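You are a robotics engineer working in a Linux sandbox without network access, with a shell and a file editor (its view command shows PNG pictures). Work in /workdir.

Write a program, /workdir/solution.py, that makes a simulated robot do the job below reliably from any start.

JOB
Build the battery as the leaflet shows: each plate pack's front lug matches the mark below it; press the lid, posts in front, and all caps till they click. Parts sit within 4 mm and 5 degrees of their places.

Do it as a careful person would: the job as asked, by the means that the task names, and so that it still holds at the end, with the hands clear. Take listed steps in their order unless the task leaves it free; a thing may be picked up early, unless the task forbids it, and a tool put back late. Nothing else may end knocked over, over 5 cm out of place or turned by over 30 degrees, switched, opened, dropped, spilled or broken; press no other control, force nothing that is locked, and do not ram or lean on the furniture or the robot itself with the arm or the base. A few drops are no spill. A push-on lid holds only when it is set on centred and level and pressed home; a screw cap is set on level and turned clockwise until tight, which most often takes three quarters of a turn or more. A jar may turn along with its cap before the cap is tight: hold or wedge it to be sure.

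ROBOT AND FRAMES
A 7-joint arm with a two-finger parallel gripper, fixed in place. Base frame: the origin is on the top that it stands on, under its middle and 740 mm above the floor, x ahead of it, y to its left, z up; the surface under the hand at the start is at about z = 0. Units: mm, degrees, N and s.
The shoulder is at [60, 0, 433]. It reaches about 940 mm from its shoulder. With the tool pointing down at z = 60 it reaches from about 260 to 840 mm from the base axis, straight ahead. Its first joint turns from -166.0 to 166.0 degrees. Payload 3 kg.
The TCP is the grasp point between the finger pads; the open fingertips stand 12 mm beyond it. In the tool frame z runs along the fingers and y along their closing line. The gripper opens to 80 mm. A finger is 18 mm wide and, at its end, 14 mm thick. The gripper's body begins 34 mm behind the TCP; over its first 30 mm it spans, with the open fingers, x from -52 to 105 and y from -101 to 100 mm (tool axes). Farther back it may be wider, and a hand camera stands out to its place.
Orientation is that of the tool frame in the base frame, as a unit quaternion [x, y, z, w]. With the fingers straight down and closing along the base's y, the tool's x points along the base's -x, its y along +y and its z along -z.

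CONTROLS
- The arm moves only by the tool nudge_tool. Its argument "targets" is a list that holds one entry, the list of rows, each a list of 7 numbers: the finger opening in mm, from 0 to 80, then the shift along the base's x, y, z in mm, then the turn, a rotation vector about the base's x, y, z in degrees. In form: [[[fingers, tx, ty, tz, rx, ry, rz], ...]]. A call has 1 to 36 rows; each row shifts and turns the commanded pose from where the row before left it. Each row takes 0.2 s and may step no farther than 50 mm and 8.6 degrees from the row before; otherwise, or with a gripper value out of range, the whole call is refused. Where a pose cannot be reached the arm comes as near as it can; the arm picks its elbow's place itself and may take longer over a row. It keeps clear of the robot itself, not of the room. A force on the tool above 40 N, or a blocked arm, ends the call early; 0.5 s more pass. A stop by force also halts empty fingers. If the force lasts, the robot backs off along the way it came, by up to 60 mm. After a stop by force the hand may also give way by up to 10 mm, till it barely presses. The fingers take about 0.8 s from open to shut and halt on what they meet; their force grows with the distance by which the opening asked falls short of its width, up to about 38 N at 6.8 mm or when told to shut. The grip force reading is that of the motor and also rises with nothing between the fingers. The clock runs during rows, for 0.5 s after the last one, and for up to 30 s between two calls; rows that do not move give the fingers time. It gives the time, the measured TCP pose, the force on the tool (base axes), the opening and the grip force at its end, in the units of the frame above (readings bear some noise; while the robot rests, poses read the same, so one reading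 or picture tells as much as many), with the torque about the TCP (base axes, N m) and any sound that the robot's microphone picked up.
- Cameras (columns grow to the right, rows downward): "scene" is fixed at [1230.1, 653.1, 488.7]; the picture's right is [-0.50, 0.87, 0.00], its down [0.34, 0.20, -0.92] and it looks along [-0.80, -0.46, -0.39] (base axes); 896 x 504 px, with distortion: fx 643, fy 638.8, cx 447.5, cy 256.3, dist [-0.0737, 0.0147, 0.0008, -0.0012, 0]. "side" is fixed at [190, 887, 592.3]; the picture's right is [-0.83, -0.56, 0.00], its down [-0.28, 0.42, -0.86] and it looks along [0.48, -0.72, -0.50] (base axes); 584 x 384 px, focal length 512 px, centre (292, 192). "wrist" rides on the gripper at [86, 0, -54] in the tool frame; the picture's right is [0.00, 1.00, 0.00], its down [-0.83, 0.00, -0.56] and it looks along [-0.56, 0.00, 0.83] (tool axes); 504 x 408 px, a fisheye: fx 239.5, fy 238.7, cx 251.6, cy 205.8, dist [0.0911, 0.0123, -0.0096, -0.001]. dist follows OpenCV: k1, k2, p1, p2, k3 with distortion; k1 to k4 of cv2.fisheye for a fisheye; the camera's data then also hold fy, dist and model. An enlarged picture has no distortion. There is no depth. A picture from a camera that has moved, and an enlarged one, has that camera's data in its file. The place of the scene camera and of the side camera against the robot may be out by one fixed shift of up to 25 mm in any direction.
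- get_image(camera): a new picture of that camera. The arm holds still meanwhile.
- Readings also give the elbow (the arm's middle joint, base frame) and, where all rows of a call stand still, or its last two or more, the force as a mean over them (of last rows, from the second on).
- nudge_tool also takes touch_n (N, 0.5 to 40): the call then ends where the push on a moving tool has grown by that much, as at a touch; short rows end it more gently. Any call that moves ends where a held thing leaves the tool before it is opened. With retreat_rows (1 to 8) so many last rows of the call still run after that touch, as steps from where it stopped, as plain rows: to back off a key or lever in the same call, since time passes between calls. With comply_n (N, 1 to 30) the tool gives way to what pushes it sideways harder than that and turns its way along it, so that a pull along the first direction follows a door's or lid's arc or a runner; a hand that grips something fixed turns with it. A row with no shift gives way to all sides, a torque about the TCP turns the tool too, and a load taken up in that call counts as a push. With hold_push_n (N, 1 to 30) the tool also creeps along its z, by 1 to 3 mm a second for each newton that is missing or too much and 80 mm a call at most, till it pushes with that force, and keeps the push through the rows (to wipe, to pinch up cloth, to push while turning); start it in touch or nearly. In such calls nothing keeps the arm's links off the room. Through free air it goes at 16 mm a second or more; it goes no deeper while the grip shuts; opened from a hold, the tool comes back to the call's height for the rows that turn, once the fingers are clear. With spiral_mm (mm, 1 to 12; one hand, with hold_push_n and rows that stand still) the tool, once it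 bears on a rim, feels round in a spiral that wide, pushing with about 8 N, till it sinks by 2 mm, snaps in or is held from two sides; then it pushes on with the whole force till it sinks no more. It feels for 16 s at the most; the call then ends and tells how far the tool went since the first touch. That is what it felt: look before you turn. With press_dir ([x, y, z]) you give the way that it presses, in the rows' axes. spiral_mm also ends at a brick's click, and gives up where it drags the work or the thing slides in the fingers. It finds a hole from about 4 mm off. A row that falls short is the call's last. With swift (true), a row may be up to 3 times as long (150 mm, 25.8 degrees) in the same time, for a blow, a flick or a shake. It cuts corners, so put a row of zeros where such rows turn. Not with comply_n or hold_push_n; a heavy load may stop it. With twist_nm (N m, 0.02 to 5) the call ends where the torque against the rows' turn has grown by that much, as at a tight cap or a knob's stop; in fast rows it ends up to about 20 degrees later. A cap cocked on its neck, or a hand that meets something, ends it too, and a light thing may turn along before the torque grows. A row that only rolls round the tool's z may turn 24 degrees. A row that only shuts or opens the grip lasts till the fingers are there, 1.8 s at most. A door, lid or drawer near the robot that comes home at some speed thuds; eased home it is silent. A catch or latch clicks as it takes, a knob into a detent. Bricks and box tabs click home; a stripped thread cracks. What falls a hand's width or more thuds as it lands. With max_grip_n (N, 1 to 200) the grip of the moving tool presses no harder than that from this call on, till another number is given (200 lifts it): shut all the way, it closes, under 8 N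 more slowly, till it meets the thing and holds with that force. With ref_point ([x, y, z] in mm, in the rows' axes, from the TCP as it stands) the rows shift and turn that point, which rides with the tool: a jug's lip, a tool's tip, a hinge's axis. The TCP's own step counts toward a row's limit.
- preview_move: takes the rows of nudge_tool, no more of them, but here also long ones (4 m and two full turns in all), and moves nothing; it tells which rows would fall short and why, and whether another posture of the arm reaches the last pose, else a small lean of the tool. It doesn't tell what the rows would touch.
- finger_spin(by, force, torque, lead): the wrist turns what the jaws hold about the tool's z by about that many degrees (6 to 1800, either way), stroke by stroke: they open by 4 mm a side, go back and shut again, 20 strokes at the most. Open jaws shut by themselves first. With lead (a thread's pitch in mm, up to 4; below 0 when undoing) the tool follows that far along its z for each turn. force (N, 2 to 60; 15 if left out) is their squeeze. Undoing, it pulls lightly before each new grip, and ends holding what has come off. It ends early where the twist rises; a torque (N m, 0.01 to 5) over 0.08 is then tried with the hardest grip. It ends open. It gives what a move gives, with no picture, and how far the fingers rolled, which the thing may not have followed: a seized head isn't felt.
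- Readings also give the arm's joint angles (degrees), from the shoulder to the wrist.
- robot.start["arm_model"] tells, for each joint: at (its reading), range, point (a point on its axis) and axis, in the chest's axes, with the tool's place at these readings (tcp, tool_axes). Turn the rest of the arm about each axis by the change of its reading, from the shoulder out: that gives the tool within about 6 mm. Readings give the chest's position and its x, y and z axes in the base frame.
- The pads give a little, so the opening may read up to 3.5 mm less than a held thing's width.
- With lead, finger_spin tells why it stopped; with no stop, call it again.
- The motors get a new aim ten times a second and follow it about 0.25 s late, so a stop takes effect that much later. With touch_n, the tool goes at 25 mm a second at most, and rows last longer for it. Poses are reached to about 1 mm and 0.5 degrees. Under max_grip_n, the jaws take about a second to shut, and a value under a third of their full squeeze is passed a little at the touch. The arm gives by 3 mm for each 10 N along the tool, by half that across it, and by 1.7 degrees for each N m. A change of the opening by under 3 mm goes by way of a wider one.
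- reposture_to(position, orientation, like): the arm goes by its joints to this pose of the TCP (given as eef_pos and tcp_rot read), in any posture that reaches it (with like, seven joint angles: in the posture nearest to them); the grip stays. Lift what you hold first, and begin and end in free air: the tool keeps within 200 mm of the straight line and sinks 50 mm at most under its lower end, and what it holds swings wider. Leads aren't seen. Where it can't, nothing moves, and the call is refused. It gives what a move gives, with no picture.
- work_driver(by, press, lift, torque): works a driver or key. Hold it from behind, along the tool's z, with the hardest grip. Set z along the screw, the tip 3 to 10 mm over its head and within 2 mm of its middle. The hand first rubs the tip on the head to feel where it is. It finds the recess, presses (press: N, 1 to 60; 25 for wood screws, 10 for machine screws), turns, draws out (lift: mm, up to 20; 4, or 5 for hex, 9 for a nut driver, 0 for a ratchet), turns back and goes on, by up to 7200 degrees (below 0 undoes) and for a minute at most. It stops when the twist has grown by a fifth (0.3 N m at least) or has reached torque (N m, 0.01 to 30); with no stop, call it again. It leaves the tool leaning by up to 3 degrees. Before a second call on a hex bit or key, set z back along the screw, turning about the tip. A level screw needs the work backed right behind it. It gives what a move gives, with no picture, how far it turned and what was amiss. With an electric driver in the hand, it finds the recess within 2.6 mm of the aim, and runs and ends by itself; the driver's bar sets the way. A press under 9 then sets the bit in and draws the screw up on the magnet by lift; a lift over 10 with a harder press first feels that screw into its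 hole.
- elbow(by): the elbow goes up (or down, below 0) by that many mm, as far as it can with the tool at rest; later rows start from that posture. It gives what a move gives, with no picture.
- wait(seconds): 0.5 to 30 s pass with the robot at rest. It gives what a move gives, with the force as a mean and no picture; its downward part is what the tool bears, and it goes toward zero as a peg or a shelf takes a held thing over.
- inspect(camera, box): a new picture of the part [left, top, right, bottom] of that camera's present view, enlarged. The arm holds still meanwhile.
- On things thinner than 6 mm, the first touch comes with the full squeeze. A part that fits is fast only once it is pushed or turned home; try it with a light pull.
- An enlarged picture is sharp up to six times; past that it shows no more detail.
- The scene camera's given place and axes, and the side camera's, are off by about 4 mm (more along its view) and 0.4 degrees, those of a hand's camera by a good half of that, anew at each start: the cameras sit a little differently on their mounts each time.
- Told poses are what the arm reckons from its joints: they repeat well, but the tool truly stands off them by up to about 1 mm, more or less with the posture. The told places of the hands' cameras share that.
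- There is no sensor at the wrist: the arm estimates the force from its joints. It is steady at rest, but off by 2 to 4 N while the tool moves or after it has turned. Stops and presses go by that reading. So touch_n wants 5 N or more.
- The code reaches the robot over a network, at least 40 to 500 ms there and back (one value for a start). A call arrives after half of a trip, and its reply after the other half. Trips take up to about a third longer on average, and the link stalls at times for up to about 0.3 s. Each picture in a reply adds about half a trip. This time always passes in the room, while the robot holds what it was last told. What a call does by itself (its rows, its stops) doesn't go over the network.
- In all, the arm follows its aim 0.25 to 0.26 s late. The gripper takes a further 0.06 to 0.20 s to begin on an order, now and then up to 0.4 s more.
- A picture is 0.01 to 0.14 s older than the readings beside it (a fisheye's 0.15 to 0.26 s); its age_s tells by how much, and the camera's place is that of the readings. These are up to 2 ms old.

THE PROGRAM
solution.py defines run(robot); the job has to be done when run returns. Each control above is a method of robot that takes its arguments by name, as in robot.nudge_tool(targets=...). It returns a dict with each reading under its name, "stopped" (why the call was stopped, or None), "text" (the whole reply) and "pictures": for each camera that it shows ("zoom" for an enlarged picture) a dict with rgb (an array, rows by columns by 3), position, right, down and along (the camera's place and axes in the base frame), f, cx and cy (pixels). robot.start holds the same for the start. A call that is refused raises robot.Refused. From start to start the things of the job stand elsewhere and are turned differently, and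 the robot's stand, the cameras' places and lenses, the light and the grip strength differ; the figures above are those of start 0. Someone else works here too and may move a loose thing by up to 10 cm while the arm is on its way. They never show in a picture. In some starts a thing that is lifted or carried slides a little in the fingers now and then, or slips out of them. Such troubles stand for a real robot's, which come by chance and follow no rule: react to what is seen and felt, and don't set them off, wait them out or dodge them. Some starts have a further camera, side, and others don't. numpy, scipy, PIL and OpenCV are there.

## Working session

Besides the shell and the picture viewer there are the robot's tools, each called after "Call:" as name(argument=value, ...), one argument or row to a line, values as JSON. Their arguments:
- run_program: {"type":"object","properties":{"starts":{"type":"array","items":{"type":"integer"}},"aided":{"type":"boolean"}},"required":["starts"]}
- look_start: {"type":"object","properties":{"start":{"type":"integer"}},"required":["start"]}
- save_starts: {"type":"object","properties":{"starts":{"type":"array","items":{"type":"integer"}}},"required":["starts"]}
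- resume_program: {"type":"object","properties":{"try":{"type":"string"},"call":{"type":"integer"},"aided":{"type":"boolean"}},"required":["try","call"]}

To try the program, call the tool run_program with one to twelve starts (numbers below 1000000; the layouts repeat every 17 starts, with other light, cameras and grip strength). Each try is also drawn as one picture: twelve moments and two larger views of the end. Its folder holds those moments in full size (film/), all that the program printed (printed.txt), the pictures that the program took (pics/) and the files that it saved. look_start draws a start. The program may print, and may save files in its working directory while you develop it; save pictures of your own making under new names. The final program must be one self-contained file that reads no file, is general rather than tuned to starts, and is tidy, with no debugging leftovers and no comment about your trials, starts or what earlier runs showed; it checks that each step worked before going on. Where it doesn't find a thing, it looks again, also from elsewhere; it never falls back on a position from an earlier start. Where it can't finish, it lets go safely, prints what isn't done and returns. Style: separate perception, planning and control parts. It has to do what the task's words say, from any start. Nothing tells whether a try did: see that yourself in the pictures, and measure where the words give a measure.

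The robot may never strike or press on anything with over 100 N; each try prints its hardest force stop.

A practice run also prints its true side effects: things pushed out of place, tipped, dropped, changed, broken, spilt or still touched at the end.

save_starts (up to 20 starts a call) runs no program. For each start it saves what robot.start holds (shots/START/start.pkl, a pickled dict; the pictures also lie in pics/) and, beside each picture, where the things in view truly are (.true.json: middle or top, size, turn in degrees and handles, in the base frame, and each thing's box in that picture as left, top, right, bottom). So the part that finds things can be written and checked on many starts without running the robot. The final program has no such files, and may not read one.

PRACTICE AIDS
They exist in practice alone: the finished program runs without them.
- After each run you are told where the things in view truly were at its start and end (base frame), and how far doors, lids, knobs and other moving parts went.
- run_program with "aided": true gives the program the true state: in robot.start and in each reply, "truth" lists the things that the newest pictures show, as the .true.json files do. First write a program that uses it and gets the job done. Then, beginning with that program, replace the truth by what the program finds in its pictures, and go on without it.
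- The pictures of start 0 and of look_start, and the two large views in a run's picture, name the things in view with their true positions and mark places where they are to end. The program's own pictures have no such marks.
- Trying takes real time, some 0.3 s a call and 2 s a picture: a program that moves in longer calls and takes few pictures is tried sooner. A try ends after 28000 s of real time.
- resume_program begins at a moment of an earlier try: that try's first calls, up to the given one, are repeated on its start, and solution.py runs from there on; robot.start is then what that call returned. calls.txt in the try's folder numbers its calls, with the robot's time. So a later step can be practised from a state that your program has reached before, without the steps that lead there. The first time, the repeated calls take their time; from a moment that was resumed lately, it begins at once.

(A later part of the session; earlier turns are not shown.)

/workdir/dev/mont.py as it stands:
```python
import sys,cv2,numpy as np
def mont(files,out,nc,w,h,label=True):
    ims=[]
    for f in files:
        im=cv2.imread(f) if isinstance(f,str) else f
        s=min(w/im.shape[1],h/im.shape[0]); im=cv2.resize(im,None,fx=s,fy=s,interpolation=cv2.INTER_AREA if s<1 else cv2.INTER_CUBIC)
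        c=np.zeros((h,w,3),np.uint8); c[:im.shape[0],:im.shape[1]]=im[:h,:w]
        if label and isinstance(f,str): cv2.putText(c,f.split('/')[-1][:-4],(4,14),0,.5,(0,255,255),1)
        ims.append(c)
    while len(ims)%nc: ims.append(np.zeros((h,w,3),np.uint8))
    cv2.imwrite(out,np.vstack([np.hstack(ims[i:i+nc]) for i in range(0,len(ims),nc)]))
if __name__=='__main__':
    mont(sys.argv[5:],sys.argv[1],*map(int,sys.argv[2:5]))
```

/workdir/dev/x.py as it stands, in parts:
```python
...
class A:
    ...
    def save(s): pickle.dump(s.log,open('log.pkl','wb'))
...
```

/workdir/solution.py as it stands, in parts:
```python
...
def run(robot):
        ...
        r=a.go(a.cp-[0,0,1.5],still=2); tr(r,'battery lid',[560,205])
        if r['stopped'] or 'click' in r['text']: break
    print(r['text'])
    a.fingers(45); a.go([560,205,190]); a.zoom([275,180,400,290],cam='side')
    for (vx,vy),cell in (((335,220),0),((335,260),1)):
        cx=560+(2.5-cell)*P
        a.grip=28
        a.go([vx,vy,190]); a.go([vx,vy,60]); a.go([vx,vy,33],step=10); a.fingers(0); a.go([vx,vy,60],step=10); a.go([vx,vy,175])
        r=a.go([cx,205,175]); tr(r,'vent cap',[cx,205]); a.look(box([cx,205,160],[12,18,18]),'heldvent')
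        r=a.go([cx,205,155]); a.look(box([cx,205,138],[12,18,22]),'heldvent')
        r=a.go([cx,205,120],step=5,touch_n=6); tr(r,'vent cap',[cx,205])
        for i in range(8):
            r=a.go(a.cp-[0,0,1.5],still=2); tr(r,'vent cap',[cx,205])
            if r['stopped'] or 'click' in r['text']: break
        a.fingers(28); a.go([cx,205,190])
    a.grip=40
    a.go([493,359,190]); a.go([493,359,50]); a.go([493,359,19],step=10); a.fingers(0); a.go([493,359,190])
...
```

```bash
cd /workdir; R=$(ls -d runs/*|tail -1); grep -v '^ *$' $R/printed.txt | grep -v '  err' | sed -e 's/the force on the tool changed by as much as was asked; the commanded pose now lies on the row.s line, as far along as the tool got/TOUCH/g' > dev/t.txt; sed -n '17,50p' dev/t.txt | cut -c1-220; echo ...; tail -24 dev/t.txt | head -8| cut -c1-200; F=($(ls $R/pics/*zoom.png $R/pics/*wrist.png | sort)); python3 dev/mont.py dev/m1.png 5 400 400 ${F[1]} ${F[@]:8:14}
```

```text
(20.7, [785.4, 106.0, 150.9], [1.2, 0.3, 1.7], 62.0, 0.0, None, {})
(22.3, [784.9, 104.9, 104.2], [-1.7, 0.4, 0.1], 62.0, 0.1, None, {})
(24.8, [784.8, 105.0, 104.2], [-1.2, 1.0, 0.2], 46.0, 37.4, None, {})
(26.3, [785.1, 104.3, 135.4], [-0.9, 2.0, -2.3], 46.0, 38.1, None, {})
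(27.5, [784.6, 104.3, 210.1], [-0.6, 0.4, -2.3], 46.0, 38.0, None, {})
(29.3, [571.6, 204.7, 210.6], [0.3, 1.1, -3.4], 45.6, 38.1, None, {})
   TRUE plate pack [576.0, 205.0, 163.0] -180.0 5 [112.0, 214.0]
held [132. 164. 373. 328.] 438.1 249.6 164.8 (504, 504, 3)
(31.3, [571.8, 204.7, 192.8], [-0.6, -0.1, -3.3], 46.0, 38.1, "stopped in row 5: TOUCH", {'stopped in row 5': "TOUCH"})
(32.4, [572.2, 204.8, 192.8], [-1.3, 0.6, -1.3], 46.0, 38.6, "stopped in row 2: TOUCH", {'stopped in row 2': "TOUCH"})
   TRUE plate pack [575.0, 205.0, 145.0] -180.0 4 [94.0, 196.0]
(33.5, [572.3, 204.8, 192.9], [-1.6, 0.6, 1.3], 56.0, 0.1, None, {})
(34.5, [572.3, 205.0, 150.2], [-1.0, 0.5, 1.5], 56.0, 0.0, None, {})
   TRUE plate pack [532.0, 205.0, 105.0] -180.0 90 [95.0, 115.0]
PACK 835
(36.8, [834.4, 104.6, 149.5], [0.6, 0.6, 0.5], 62.0, 0.1, None, {})
(38.3, [834.7, 104.7, 104.0], [0.1, 0.9, 1.0], 62.0, 0.0, None, {})
(40.0, [834.5, 104.7, 104.4], [-0.2, 0.6, 3.4], 46.0, 38.3, None, {})
(41.5, [834.0, 105.3, 134.8], [0.0, 0.7, -3.8], 46.0, 38.0, None, {})
(42.7, [834.7, 104.8, 210.0], [-0.2, 0.2, -1.9], 46.0, 38.3, None, {})
(45.7, [522.9, 205.1, 211.3], [-1.9, 2.1, 0.6], 45.6, 37.8, None, {})
   TRUE plate pack [517.0, 207.0, 105.0] -117.0 90 [95.0, 115.0]
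held [132. 164. 371. 326.] 443.5 252.0 166.2 (504, 504, 3)
(47.0, [522.7, 204.9, 211.4], [0.4, -0.6, -1.9], 45.6, 37.7, "stopped in row 2: TOUCH", {'stopped in row 2': "TOUCH"})
(48.2, [522.8, 205.0, 211.4], [-0.4, -1.8, -1.6], 46.0, 38.2, "stopped in row 2: TOUCH", {'stopped in row 2': "TOUCH"})
   TRUE plate pack [517.0, 207.0, 105.0] -91.0 90 [95.0, 115.0]
(49.7, [522.8, 205.0, 211.4], [-0.2, -1.1, 0.8], 56.0, 0.1, None, {})
(50.8, [523.3, 204.7, 149.6], [0.5, -3.0, 1.2], 56.0, 0.2, None, {})
   TRUE plate pack [516.0, 207.0, 105.0] -180.0 90 [95.0, 115.0]
PACK 385
(52.5, [385.1, 105.0, 149.9], [0.6, -0.7, -0.4], 62.0, 0.0, None, {})
(53.9, [385.1, 104.9, 103.9], [-1.5, -1.8, 1.2], 62.0, 0.1, None, {})
(55.7, [385.2, 104.9, 104.0], [-1.4, -1.7, 1.2], 46.0, 38.3, None, {})
(57.1, [384.5, 104.8, 135.1], [1.4, -2.0, -2.3], 46.0, 38.6, None, {})
...
(191.4, [621.6, 236.1, 190.3], [-1.5, -1.1, -0.7], 18.0, 37.8, None, {})
(192.3, [621.4, 236.7, 160.3], [-2.8, -0.3, 0.4], 18.0, 38.0, None, {})
heldred [186. 195. 319. 340.] 754.6 248.6 34.6 (504, 504, 3)
(194.1, [621.1, 237.1, 148.8], [-0.5, -1.5, 0.6], 18.0, 37.6, "stopped in row 5: TOUCH", {'stopped in row 5': "TOUCH"})
   TRUE plus post cap [621.0, 238.0, 140.0] -99.0 0 [130.0, 150.0]
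(195.4, [621.3, 236.5, 148.8], [-1.1, 0.3, 1.7], 18.0, 37.8, None, {})
   TRUE plus post cap [621.0, 237.0, 140.0] -99.0 0 [130.0, 150.0]
(196.7, [620.8, 236.8, 148.0], [-2.3, -1.0, 3.7], 18.0, 38.0, None, {})
```

View /workdir/dev/m1.png

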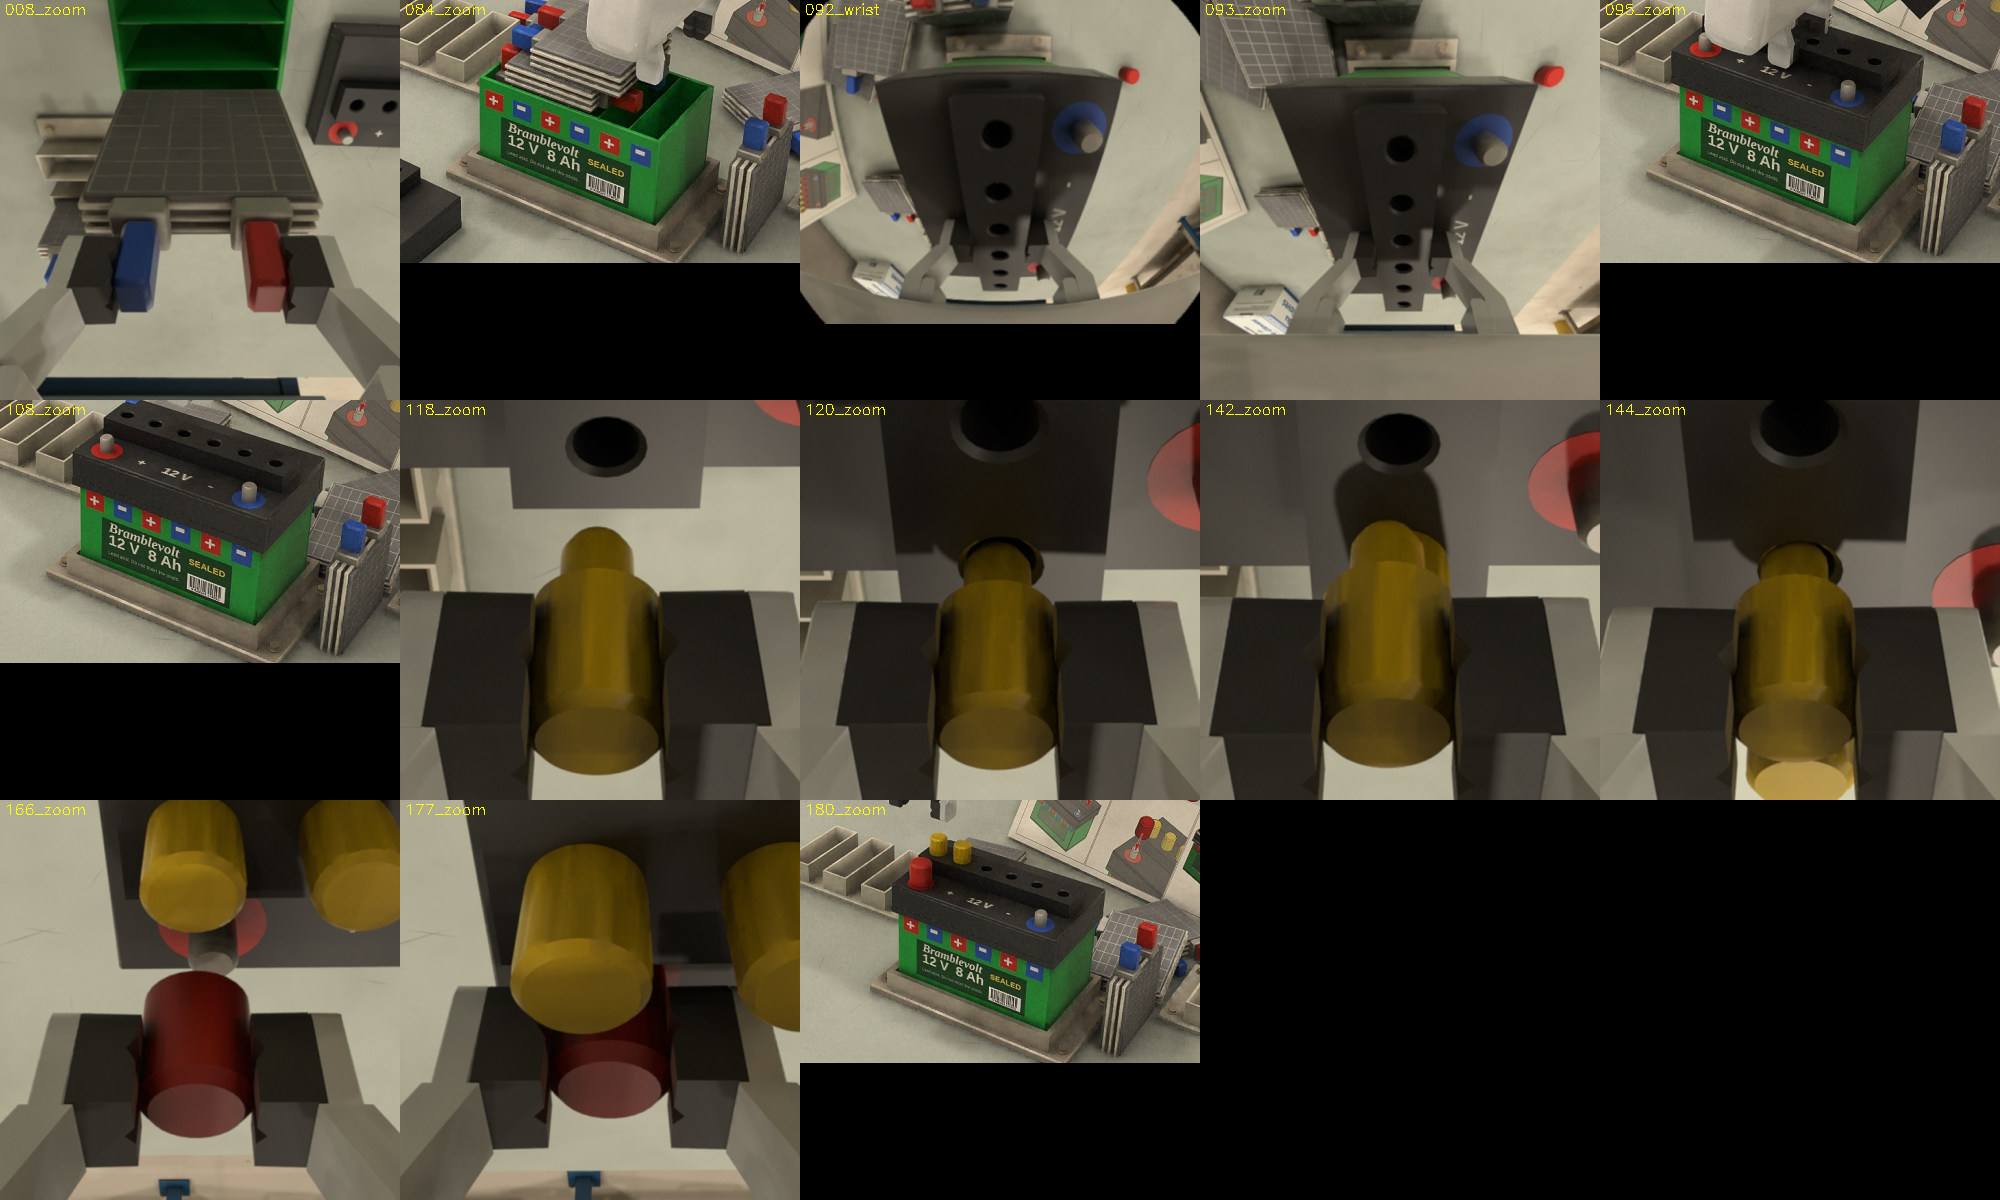

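```bash
cd /workdir; tail -16 dev/t.txt | cut -c1-120; cat > dev/geo.py <<'E'
import numpy as np, pickle, cv2
from scipy.spatial.transform import Rotation as Rot
from scipy.optimize import least_squares
from scipy.ndimage import map_coordinates, gaussian_filter1d
class V:
    def __init__(s,z):
        s.rgb=z['rgb']; s.f=z['f']; s.c=np.array([z['cx'],z['cy']]); s.p=np.array(z['position'])
        s.R=Rot.from_matrix(np.array([z['right'],z['down'],z['along']]).T).as_matrix(); s.im=s.rgb.astype(np.float32)
    def proj(s,X,m):
        q=Rot.from_rotvec(m[3:6],degrees=True).inv().apply((np.asarray(X)-s.p)@s.R-m[:3]); return q[:,:2]/q[:,2:]*s.f+s.c
    def back(s,uv,z,m):
        d=s.R@Rot.from_rotvec(m[3:6],degrees=True).apply([*(np.array(uv)-s.c)/s.f,1]); o=s.p+s.R@m[:3]; return o+d*(z-o[2])/d[2]
    def ortho(s,o,a,b,m,ra,rb,sc):
        A,B=np.meshgrid(np.arange(ra[0],ra[1],1/sc),np.arange(rb[0],rb[1],1/sc)); X=np.array(o)+A[...,None]*np.array(a)+B[...,None]*np.array(b)
        uv=s.proj(X.reshape(-1,3),m).reshape(*A.shape,2).astype(np.float32); return cv2.remap(s.rgb,uv[...,0],uv[...,1],cv2.INTER_CUBIC)
def tint(c,k):
    r,g,b=c[...,0],c[...,1],c[...,2]; s=r+g+b+20
    return {'green':(g-np.maximum(r,b))/s,'red':(r-np.maximum(g,b))/s,'blue':(b-r)/s,'yellow':(np.minimum(r,g)-b)/s,'dark':-np.log(s)/3}[k]
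def search(v,uv,n,k,rng):
    t=np.arange(-rng,rng+.01,.5); P=(uv[:,None]+n[:,None]*t[None,:,None]).astype(np.float32)
    c=cv2.remap(v.im,P[...,0],P[...,1],cv2.INTER_LINEAR)
    g=-gaussian_filter1d(tint(c,k),2,axis=1,order=1); i=g.argmax(1)
    G=np.linalg.norm(gaussian_filter1d(c,1.6,axis=1,order=1),axis=2); j=np.clip((G*(abs(np.arange(len(t))-i[:,None])<=4)).argmax(1),1,len(t)-2)
    a=np.arange(len(uv)); l,m,r=G[a,j-1],G[a,j],G[a,j+1]; d=t[j]+.5*np.clip(.5*(l-r)/(l-2*m+r-1e-9),-1,1)
    ok=(g.max(1)>.012)&(P.min((1,2))>1)&(P.max((1,2))<502)
    return d,ok
def hull_samples(v,X,m,step=6):
    uv=v.proj(X,m); h=cv2.convexHull(uv.astype(np.float32),returnPoints=False)[:,0]; c=uv.mean(0); W=[];N=[]
    for a,b in zip(h,np.roll(h,-1)):
        e=uv[b]-uv[a]; L=np.linalg.norm(e); n=np.array([e[1],-e[0]])/L; n*=np.sign(n@(uv[a]-c)); k=max(1,int(L/step))
        for t in (np.arange(k)+.5)/k:
            w=np.zeros(len(X)); w[a]=1-t; w[b]=t; W.append(w); N.append(n)
    return np.array(W),np.array(N)
def fit(views,model,x0,mount=lambda x:x[:6],rngs=(20,10,5,4),prior=None):
    x=np.array(x0,float)
    for rng in rngs:
        obs=[]
        for v in views:
            for i,(X,k) in enumerate(model(x)):
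                W,N=hull_samples(v,X,mount(x)); uv=v.proj(W@X,mount(x)); d,ok=search(v,uv,N,k,rng)
                if ok.any(): obs.append((v,i,W[ok],N[ok],(uv+N*d[:,None])[ok]))
        def res(y,split=False):
            M=model(y); r=[((v.proj(W@M[i][0],mount(y))-U)*N).sum(1) for v,i,W,N,U in obs]
            return r if split else np.concatenate(r+[(y-x0)*.01 if prior is None else prior(y)])
        x=least_squares(res,x,loss='cauchy',f_scale=max(.5,rng/8)).x
    print('  res',[(len(r),round(float(np.median(abs(r))),2)) for r in res(x,True)][:14])
    return x
def rect(a,b,z): return np.array([[a,b,z],[-a,b,z],[-a,-b,z],[a,-b,z]],float)
def ring(r,z,c=(0,0),n=32): t=np.arange(n)*2*np.pi/n; return np.c_[c[0]+r*np.cos(t),c[1]+r*np.sin(t),np.full(n,z)]
def load(run):
    D={}
    for tag,r,l in pickle.load(open(f'/workdir/runs/{run}/log.pkl','rb')):
        v=V(r['pictures']['zoom']); v.l=l; D.setdefault(tag,[]).append(v)
    return D
if __name__=='__main__':
    np.set_printoptions(precision=2,suppress=True,linewidth=150)
    D=load('003_start0')
    def case(x): return [(Rot.from_euler('z',x[9],degrees=True).apply(rect(x[10],x[11],0))+x[6:9]+[560,205,96],'green')]
    x0=np.r_[np.zeros(10),75,43.5]
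    x=fit(D['case'],case,x0,prior=lambda y:(y-x0)*np.r_[[.01]*8,10,.01,.01,.01]); print('case',x); m=x[:6]
    print('mount shift in tool',np.array([[0,1,0],[-.8264,0,-.5632],[-.5632,0,.8264]]).T@m[:3])
    M=lambda x:m
    def red(x): return [(np.r_[ring(x[2],0),ring(x[2],x[3])]+[493+x[0],359+x[1],0],'red')]
    print('red',fit(D['red'],red,[0,0,9.5,18],M))
    for v in D['red']: print('red1',fit([v],red,[0,0,9.5,18],M))
    def vents(x): return [(np.r_[ring(x[2],18),ring(x[2],x[3])]+[a+x[0],b+x[1],0],'yellow') for a in (255,295,335) for b in (220,260)]
    print('vents',fit(D['vents'],vents,[0,0,7.5,32],M))
    def lid(x):
        T=lambda X:Rot.from_euler('z',x[2],degrees=True).apply(X)+[665+x[0],380+x[1],0]
        return [(T(rect(x[3],x[4],x[5])),'dark'),(T(ring(x[6],x[7],(-x[8],-x[9]))),'red'),(T(ring(x[6],x[7],(x[8],-x[9]))),'blue')]+[(T(ring(x[10],x[11],(x[12]*(i-2.5),x[13]))),'dark') for i in range(6)]
    print('lid',fit(D['lid'],lid,[0,0,87,79,47.5,27,11,27,60,32,5,43,24.4,0],M,rngs=(10,8,5,4,3)))
    def lug(x,s): return np.r_[rect(x[2],x[3]-1.5,86),rect(x[2]-1.5,x[3],86),rect(x[2],x[3]-1.5,x[5]-1.5),rect(x[2]-1.5,x[3],x[5]-1.5),rect(x[2]-1.5,x[3]-1.5,x[5])]+np.r_[[[0,0,x[6]]]*8,[[0,0,0]]*12]+[385+x[0],105+x[1]+s*x[4],0]
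    print('pack',fit(D['pack'],lambda x:[(lug(x,-1),'red'),(lug(x,1),'blue')],[0,0,8,5,18.5,107,0],M))
    np.save('dev/m0.npy',m)
E
python3 dev/geo.py
```

```text
   TRUE plus post cap [621.0, 238.0, 139.0] -99.0 0 [129.0, 149.0]
(197.9, [620.4, 237.0, 147.1], [-4.8, -0.1, 5.6], 18.0, 38.3, None, {})
   TRUE plus post cap [620.0, 238.0, 138.0] -99.0 1 [128.0, 148.0]
(199.2, [619.8, 237.0, 142.7], [-4.7, -1.1, 1.1], 18.0, 37.6, None, {})
   TRUE plus post cap [620.0, 238.0, 134.0] -99.0 1 [123.0, 144.0]
(200.4, [619.5, 237.0, 140.6], [-3.5, 0.2, 1.3], 18.0, 38.0, None, {})
   TRUE plus post cap [619.0, 238.0, 132.0] -99.0 1 [122.0, 142.0]
(201.7, [619.7, 237.1, 139.3], [-4.7, 0.2, 2.1], 18.0, 38.4, None, {})
   TRUE plus post cap [619.0, 238.0, 130.0] -99.0 1 [120.0, 141.0]
(202.9, [619.6, 237.2, 139.2], [-4.4, 0.4, 4.6], 18.0, 37.8, None, {})
   TRUE plus post cap [619.0, 238.0, 130.0] -99.0 1 [120.0, 140.0]
(204.2, [619.9, 237.2, 139.1], [-5.7, 0.1, 7.0], 18.0, 38.1, None, {})
   TRUE plus post cap [620.0, 238.0, 130.0] -99.0 1 [120.0, 140.0]
heldred [180. 210. 316. 344.] 797.7 265.6 -12.6 (504, 504, 3)
(206.4, [619.2, 236.9, 139.2], [0.5, -0.4, -0.7], 32.0, 0.0, None, {})
(207.4, [621.3, 235.7, 200.0], [0.2, -0.5, 1.1], 32.0, 0.1, None, {})
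  res [(214, 0.09), (201, 0.16), (215, 0.19), (199, 0.28)]
case [  4.21   0.69  -5.67  -0.22  -7.    10.38   0.54   0.43  -0.   -12.3   75.41  45.34]
mount shift in tool [ 2.63  4.21 -5.07]
  res [(3, 0.13), (4, 2.54), (4, 2.59)]
red [ 0.37 -0.92 10.49 14.69]
  res [(46, 0.2)]
red1 [10.71  5.33 10.39  2.39]
  res [(21, 0.27)]
red1 [  5.64 -10.21   9.69   6.34]
  res [(3, 0.0)]
red1 [-3.69 -0.85  8.26 17.92]
  res [(1, 1.86), (25, 0.09), (23, 1.07), (2, 1.89), (1, 2.32), (1, 0.01)]
vents [-3.61 -1.54  7.92 32.3 ]
  res [(42, 1.09), (12, 0.65), (7, 0.41), (4, 1.14), (8, 1.31), (10, 1.63), (17, 1.77), (25, 0.93), (30, 0.42), (72, 1.13), (15, 1.77), (7, 1.35), (11, 1.57), (21, 1.54)]
lid [ 0.51 -0.01 78.15 82.54 49.61 26.54  7.13 13.71 65.99 36.89  5.22 46.49 24.77 -0.86]
  res [(3, 0.25), (2, 0.73), (2, 0.75)]
pack [  0.01   3.11   8.72  -1.1   14.85 104.89   3.86]
```

```bash
cd /workdir; python3 - <<'E'
s=open('dev/geo.py').read()
s=s.replace("np.r_[[.01]*8,10,.01,.01,.01]","np.r_[[.3]*3,[3]*3,.01,.01,3,.01,.01,.01]")
s=s.replace("x=least_squares(res,x,loss='cauchy',f_scale=max(.5,rng/8)).x","""w=np.ones(len(res(x)))
        for it in range(4):
            x=least_squares(lambda y:res(y)*w,x).x; w=1/np.sqrt(1+(res(x)/max(.5,rng/8))**2); w[-len(x):]=1""")
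s=s.replace("rngs=(20,10,5,4)","rngs=(30,15,6,4)")
s=s.replace("(P.min((1,2))>1)&(P.max((1,2))<502)","(P.min((1,2))>1)&(P.max((1,2))<502)")
s+='''
    def allm(x): return case(x)+red(x[12:16])+vents(x[16:20])+lid(x[20:34])
'''
open('dev/geo.py','w').write(s)
E
python3 dev/geo.py
```

```text
  res [(218, 0.13), (206, 0.17), (220, 0.19), (204, 0.35)]
case [-0.03 -1.22 -2.54 -0.15  0.08  0.14 -0.89  0.51 -0.02  0.16 75.17 44.33]
mount shift in tool [ 2.44 -0.03 -1.41]
  res [(84, 1.53), (67, 1.31), (68, 1.58)]
red [ 0.85  0.07  9.24 21.95]
  res [(90, 0.22)]
red1 [ 0.74  0.73  9.64 18.46]
  res [(92, 0.21)]
red1 [ 1.72  0.31  9.66 18.37]
  res [(82, 0.24)]
red1 [ 1.27 -0.9   9.7  18.14]
  res [(38, 0.73), (31, 0.77), (34, 1.47), (25, 0.46), (31, 1.38), (32, 0.91), (28, 0.77), (27, 0.97), (30, 0.5), (29, 0.57), (31, 0.43), (32, 0.48), (29, 0.62), (32, 0.74)]
vents [ 0.22  0.67  7.32 36.39]
  res [(193, 0.19), (32, 0.22), (32, 0.31), (32, 0.7), (32, 0.25), (32, 1.06), (32, 1.94), (32, 1.59), (32, 0.84), (194, 0.38), (32, 0.14), (32, 0.27), (32, 0.63), (32, 0.38)]
lid [ 0.59  0.69 87.53 80.04 48.14 30.02 11.75 31.1  58.65 33.36  5.14 44.13 24.55 -0.04]
  res [(56, 0.68), (51, 0.85), (45, 0.64), (44, 1.71), (50, 1.62), (55, 0.93)]
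pack [  0.18   0.71   7.42   4.54  18.19 110.72   3.64]
```

```bash
cd /workdir; cat > dev/geo2.py <<'E'
from geo import *
np.set_printoptions(precision=2,suppress=True,linewidth=170)
D=load('003_start0')
def case(x): return [(Rot.from_euler('z',x[3],degrees=True).apply(rect(x[4],x[5],0))+x[0:3]+[560,205,96],'green')]
def red(x): return [(np.r_[ring(x[2],0),ring(x[2],x[3])]+[493+x[0],359+x[1],x[4]],'red')]
def vents(x): return [(np.r_[ring(x[2],18),ring(x[2],x[3])]+[a+x[0],b+x[1],x[4]],'yellow') for a in (255,295,335) for b in (220,260)]
def lid(x):
    T=lambda X:Rot.from_euler('z',x[2],degrees=True).apply(X)+[665+x[0],380+x[1],0]
    return [(T(rect(x[3],x[4],x[5])),'dark'),(T(ring(x[6],x[7],(-x[8],-x[9]))),'red'),(T(ring(x[6],x[7],(x[8],-x[9]))),'blue')]
def lug(x,s): return np.r_[rect(x[2],x[3]-1.5,86),rect(x[2]-1.5,x[3],86),rect(x[2],x[3]-1.5,x[5]-1.5),rect(x[2]-1.5,x[3],x[5]-1.5),rect(x[2]-1.5,x[3]-1.5,x[5])]+np.r_[[[0,0,x[6]]]*8,[[0,0,0]]*12]+[385+x[0],105+x[1]+s*x[4],0]
def pack(x): return [(lug(x,-1),'red'),(lug(x,1),'blue')]
G=[('case',case,[0,0,0,0,75,43.5]),('red',red,[0,0,9.5,18,0]),('vents',vents,[0,0,7.5,33,0]),('lid',lid,[0,0,87.5,79,47.5,30,11.7,31,58.6,33.3]),('pack',pack,[0,0,8,5,18.5,107,0])]
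x0=np.concatenate([np.zeros(6)]+[g[2] for g in G]); I=np.cumsum([6]+[len(g[2]) for g in G]); x=x0.copy(); x[:6]=np.load('/workdir/dev/m0.npy')
for rng in (25,12,6,5):
    obs=[]
    for gi,(tag,model,_) in enumerate(G):
        for v in D[tag]:
            for i,(X,k) in enumerate(model(x[I[gi]:I[gi+1]])):
                W,N=hull_samples(v,X,x); uv=v.proj(W@X,x); d,ok=search(v,uv,N,k,rng)
                if ok.any(): obs.append((v,gi,i,W[ok],N[ok],(uv+N*d[:,None])[ok]))
    def res(y,split=False):
        M=[g[1](y[I[gi]:I[gi+1]]) for gi,g in enumerate(G)]
        r=[((v.proj(W@M[gi][i][0],y)-U)*N).sum(1)*500/v.f for v,gi,i,W,N,U in obs]
        return r if split else np.concatenate(r+[(y-x0)*.01])
    w=np.ones(len(res(x)))
    for it in range(3):
        x=least_squares(lambda y:res(y)*w,x,max_nfev=4).x; w=1/np.sqrt(1+(res(x)/1)**2)
print('mount',x[:6])
for gi,g in enumerate(G): print(g[0],x[I[gi]:I[gi+1]],[round(float(np.median(abs(r))),2) for r,o in zip(res(x,True),obs) if o[1]==gi])
np.save('/workdir/dev/m1.npy',x[:6])
ims=[v.ortho([560,205,96],[1,0,0],[0,1,0],x,(-80,80),(-50,50),6) for v in D['case']]
for im in ims:
    for a in (-75,75): cv2.line(im,((a+80)*6,0),((a+80)*6,100),(255,0,0))
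    for b in (-43.5,43.5): cv2.line(im,(0,int((b+50)*6)),(300,int((b+50)*6)),(255,0,0))
cv2.imwrite('/workdir/dev/m1.png',np.vstack([np.hstack(ims[:2]),np.hstack(ims[2:])])[...,::-1])
E
cd dev; python3 geo2.py
```

```text
mount [  0.41   6.94 -14.53  -0.21  -0.13   0.22]
case [-0.91  0.5  16.61 -0.01 74.17 43.74] [0.18, 0.3, 0.28, 0.51]
red [ 0.91  0.    9.45 18.31 18.13] [0.11, 0.27, 0.24]
vents [ 0.22  0.69  7.47 32.8  18.1 ] [0.13, 0.25, 0.27, 0.16, 0.19, 0.09, 0.47, 0.46, 0.32, 0.3, 0.38, 0.23, 0.32, 0.28, 0.31, 0.3, 0.22, 0.19]
lid [ 0.62  0.6  87.38 79.42 47.77 46.01 11.66 47.19 58.16 33.03] [0.2, 0.2, 0.38, 0.47, 0.16, 0.4, 0.13, 0.4, 0.26]
pack [  0.24   0.7    7.46   4.65  18.21 125.31  18.72] [0.56, 0.21, 0.77, 1.75, 1.02, 0.75]
```

View /workdir/dev/m1.png

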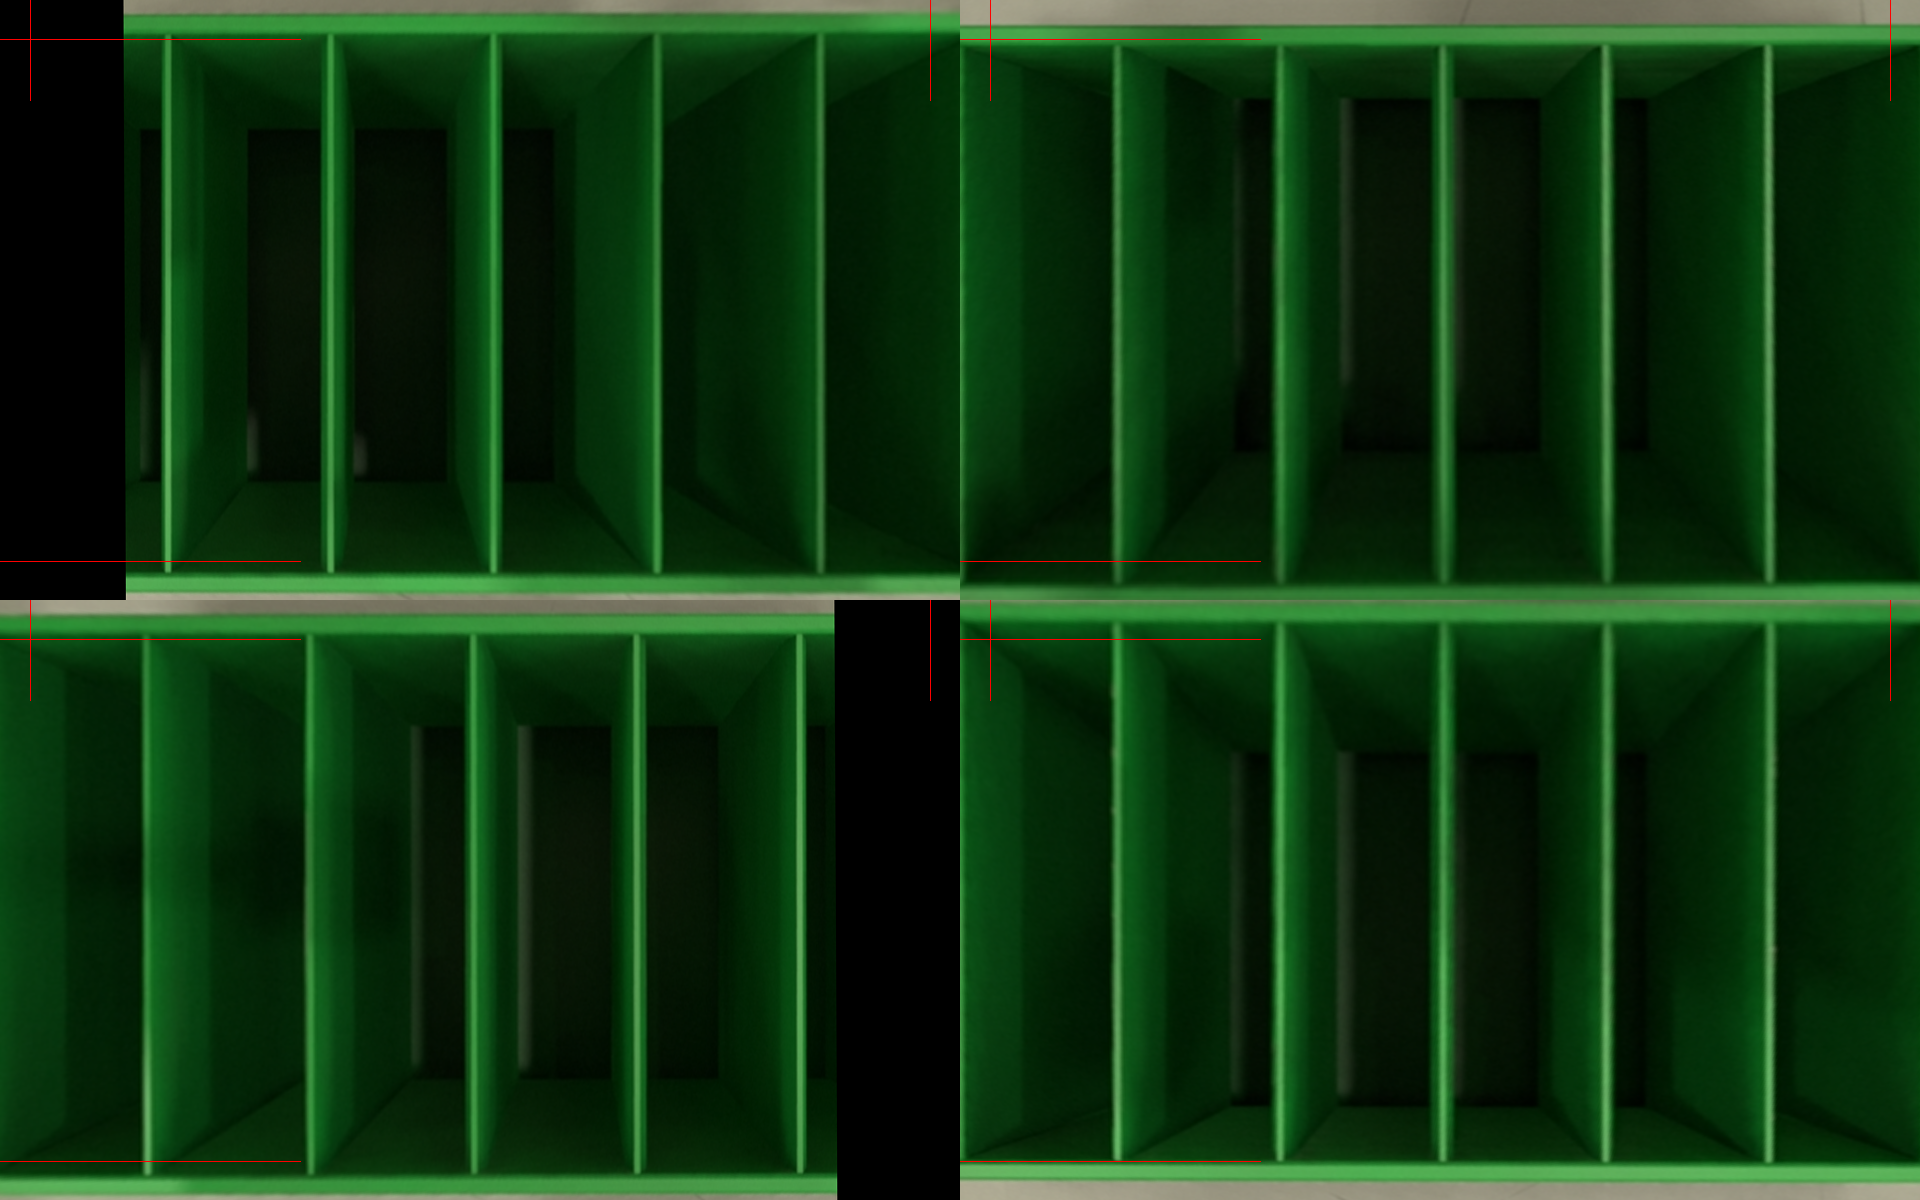

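```bash
cd /workdir/dev; sed -i 's/np.concatenate(r+\[(y-x0)\*.01\])/np.concatenate(r+[(y-x0)*.01,[y[I[2]-1]*.9]*20])/' geo2.py; cat >> geo2.py <<'E'
a=np.vstack([np.hstack(ims[:2])])
l=[v.ortho([665.6,380.6,z],[np.cos(1.525),np.sin(1.525),0],[-np.sin(1.525),np.cos(1.525),0],x,(-80,80),(-50,50),6) for v,z in ((D['lid'][1],28),(D['lid'][2],43))]
l=(255*(np.hstack(l)/255.)**.6).astype(np.uint8)
cv2.imwrite('/workdir/dev/m1.png',np.vstack([a,l])[...,::-1])
E
python3 geo2.py
```

```text
mount [ 0.21 -3.17  0.33 -0.22 -0.07  0.25]
case [-0.87  0.49 -1.5   0.   74.24 43.78] [0.18, 0.27, 0.23, 0.51]
red [ 0.9   0.03  9.45 18.36  0.02] [0.15, 0.27, 0.24]
vents [ 0.26  0.63  7.48 32.77  0.14] [0.11, 0.15, 0.27, 0.18, 0.15, 0.13, 0.42, 0.33, 0.28, 0.18, 0.34, 0.27, 0.29, 0.26, 0.33, 0.28, 0.16, 0.2]
lid [ 0.6   0.61 87.39 79.38 47.74 28.17 11.65 29.25 58.15 33.04] [0.23, 0.25, 0.26, 0.45, 0.2, 0.34, 0.14, 0.36, 0.34]
pack [  0.19   0.66   7.44   4.61  18.2  107.45   0.77] [0.63, 0.2, 0.84, 1.77, 1.08, 0.73]
```

View /workdir/dev/m1.png

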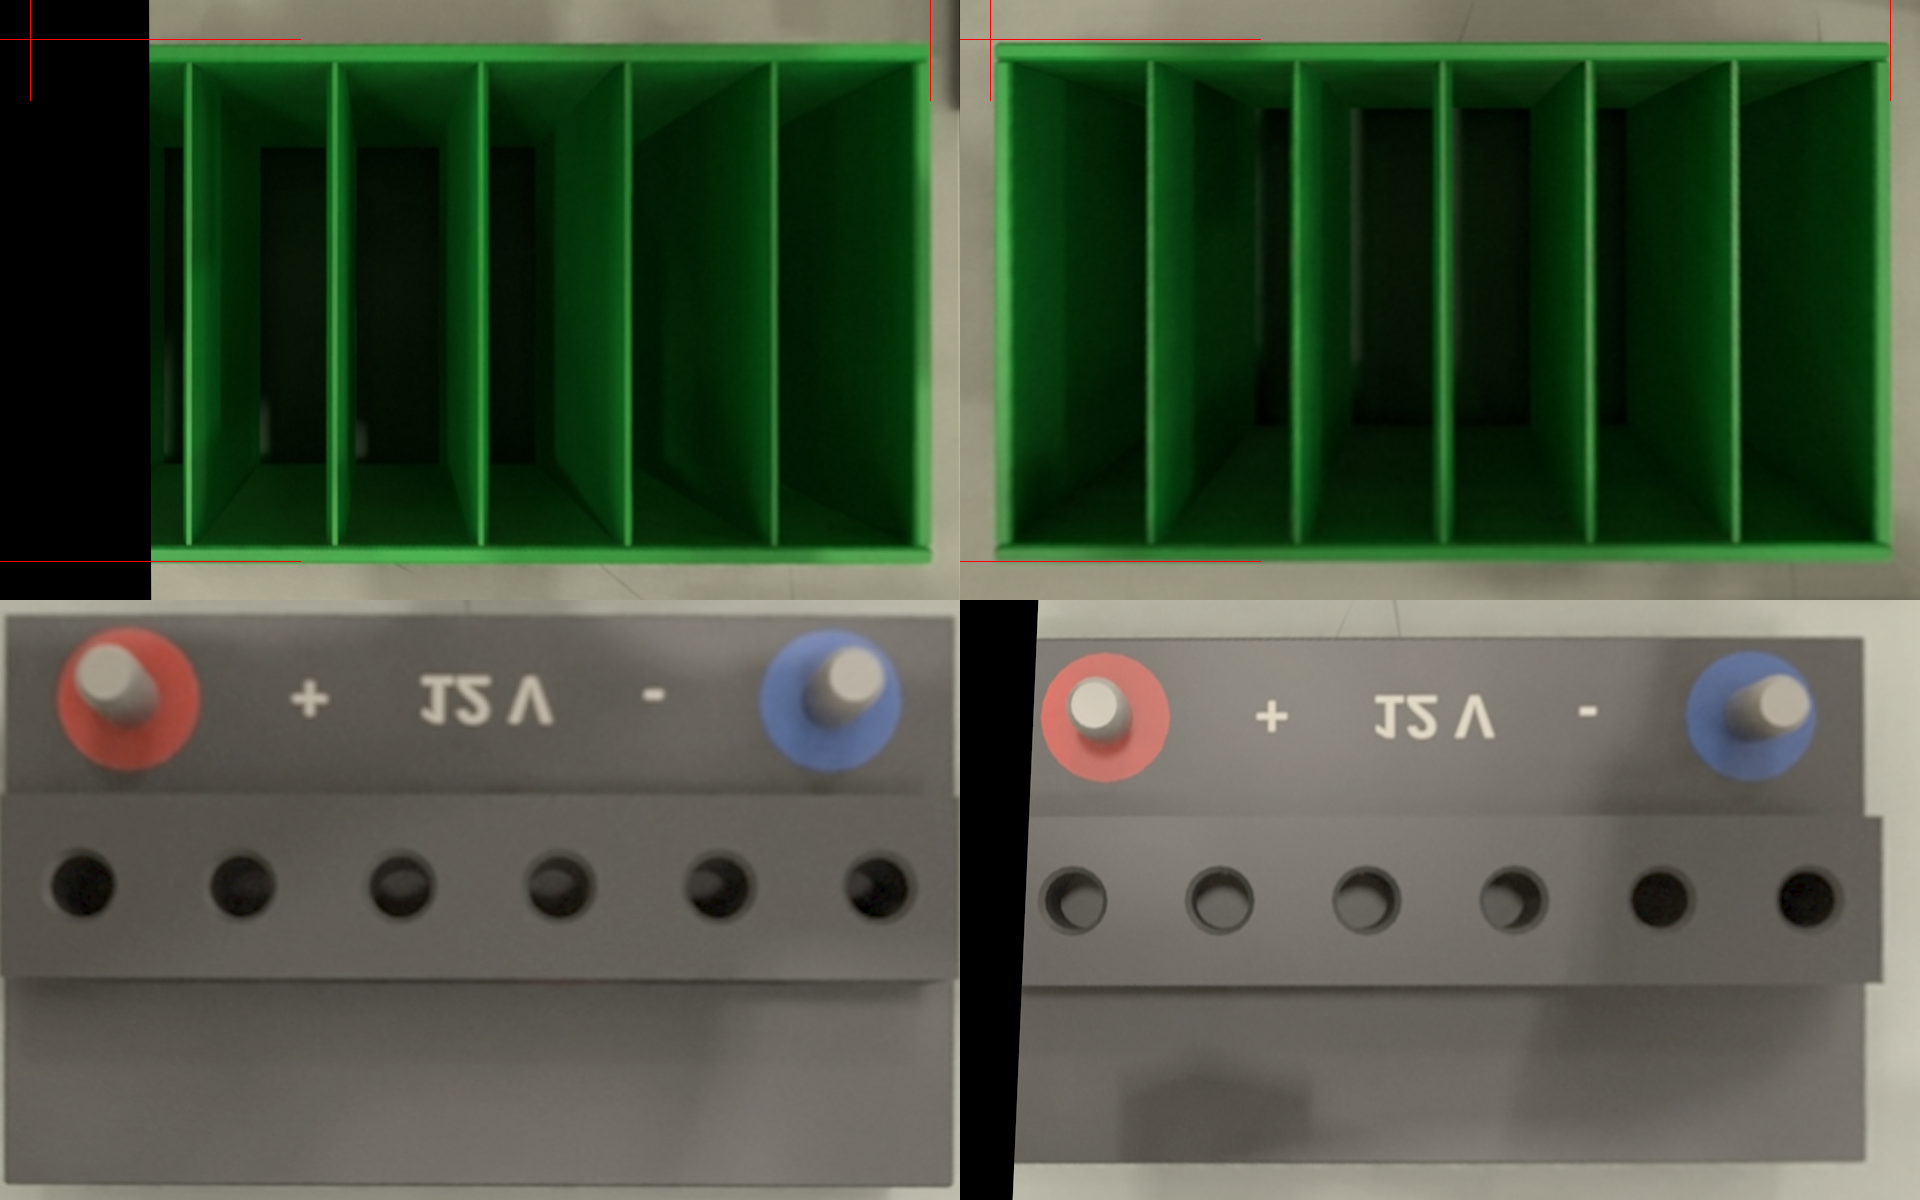

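```bash
cd /workdir/dev; cat > geo3.py <<'E'
from geo import *
np.set_printoptions(precision=2,suppress=True,linewidth=170)
D=load('004_start0'); E=load('003_start0'); m=np.load('m1.npy')
v=D['held'][0]; p=np.array(v.l['eef_pos']); print(p)
o=p+[735.3-734.5,105.6-104.7-.9,6-103.8]
def grid(im,ra,rb,sc,st=10):
    im=(255*(im/255.)**.7).astype(np.uint8)
    for a in range(-100,130,st):
        cv2.line(im,(int((a-ra)*sc),0),(int((a-ra)*sc),8),(255,0,0)); cv2.putText(im,str(a),(int((a-ra)*sc),20),0,.35,(255,0,0))
        cv2.line(im,(0,int((a-rb)*sc)),(8,int((a-rb)*sc)),(255,0,0)); cv2.putText(im,str(a),(10,int((a-rb)*sc)),0,.35,(255,0,0))
    return im
a=grid(v.ortho(o+[-10,0,0],[0,1,0],[0,0,1],m,(-45,45),(-5,110),7),-45,-5,7)
b=grid(E['pack'][1].ortho([385.2-10,105.6,6],[0,1,0],[0,0,1],m,(-45,45),(-5,110),7),-45,-5,7)
v=D['heldvent'][0]; o=np.array(v.l['eef_pos'])+[0,0,8-32]
c=grid(v.ortho(o,[0,1,0],[0,0,1],m,(-12,12),(-5,35.25),20),-12,-5,20,2)
cv2.imwrite('m1.png',np.hstack([a[:805],b[:805],c[:805]])[...,::-1])
def vent(x): return [(np.r_[ring(x[3],10),ring(x[3],24.7),ring(x[4],26)]+o+x[:3],'yellow')]
print(fit([v],vent,[0,0,0,7.5,6.3],lambda x:m))
E
python3 geo3.py
```

```text
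[620.  205.1 209.8]
  res [(43, 0.23)]
[-4.63 -0.2   3.39  6.36  6.04]
```

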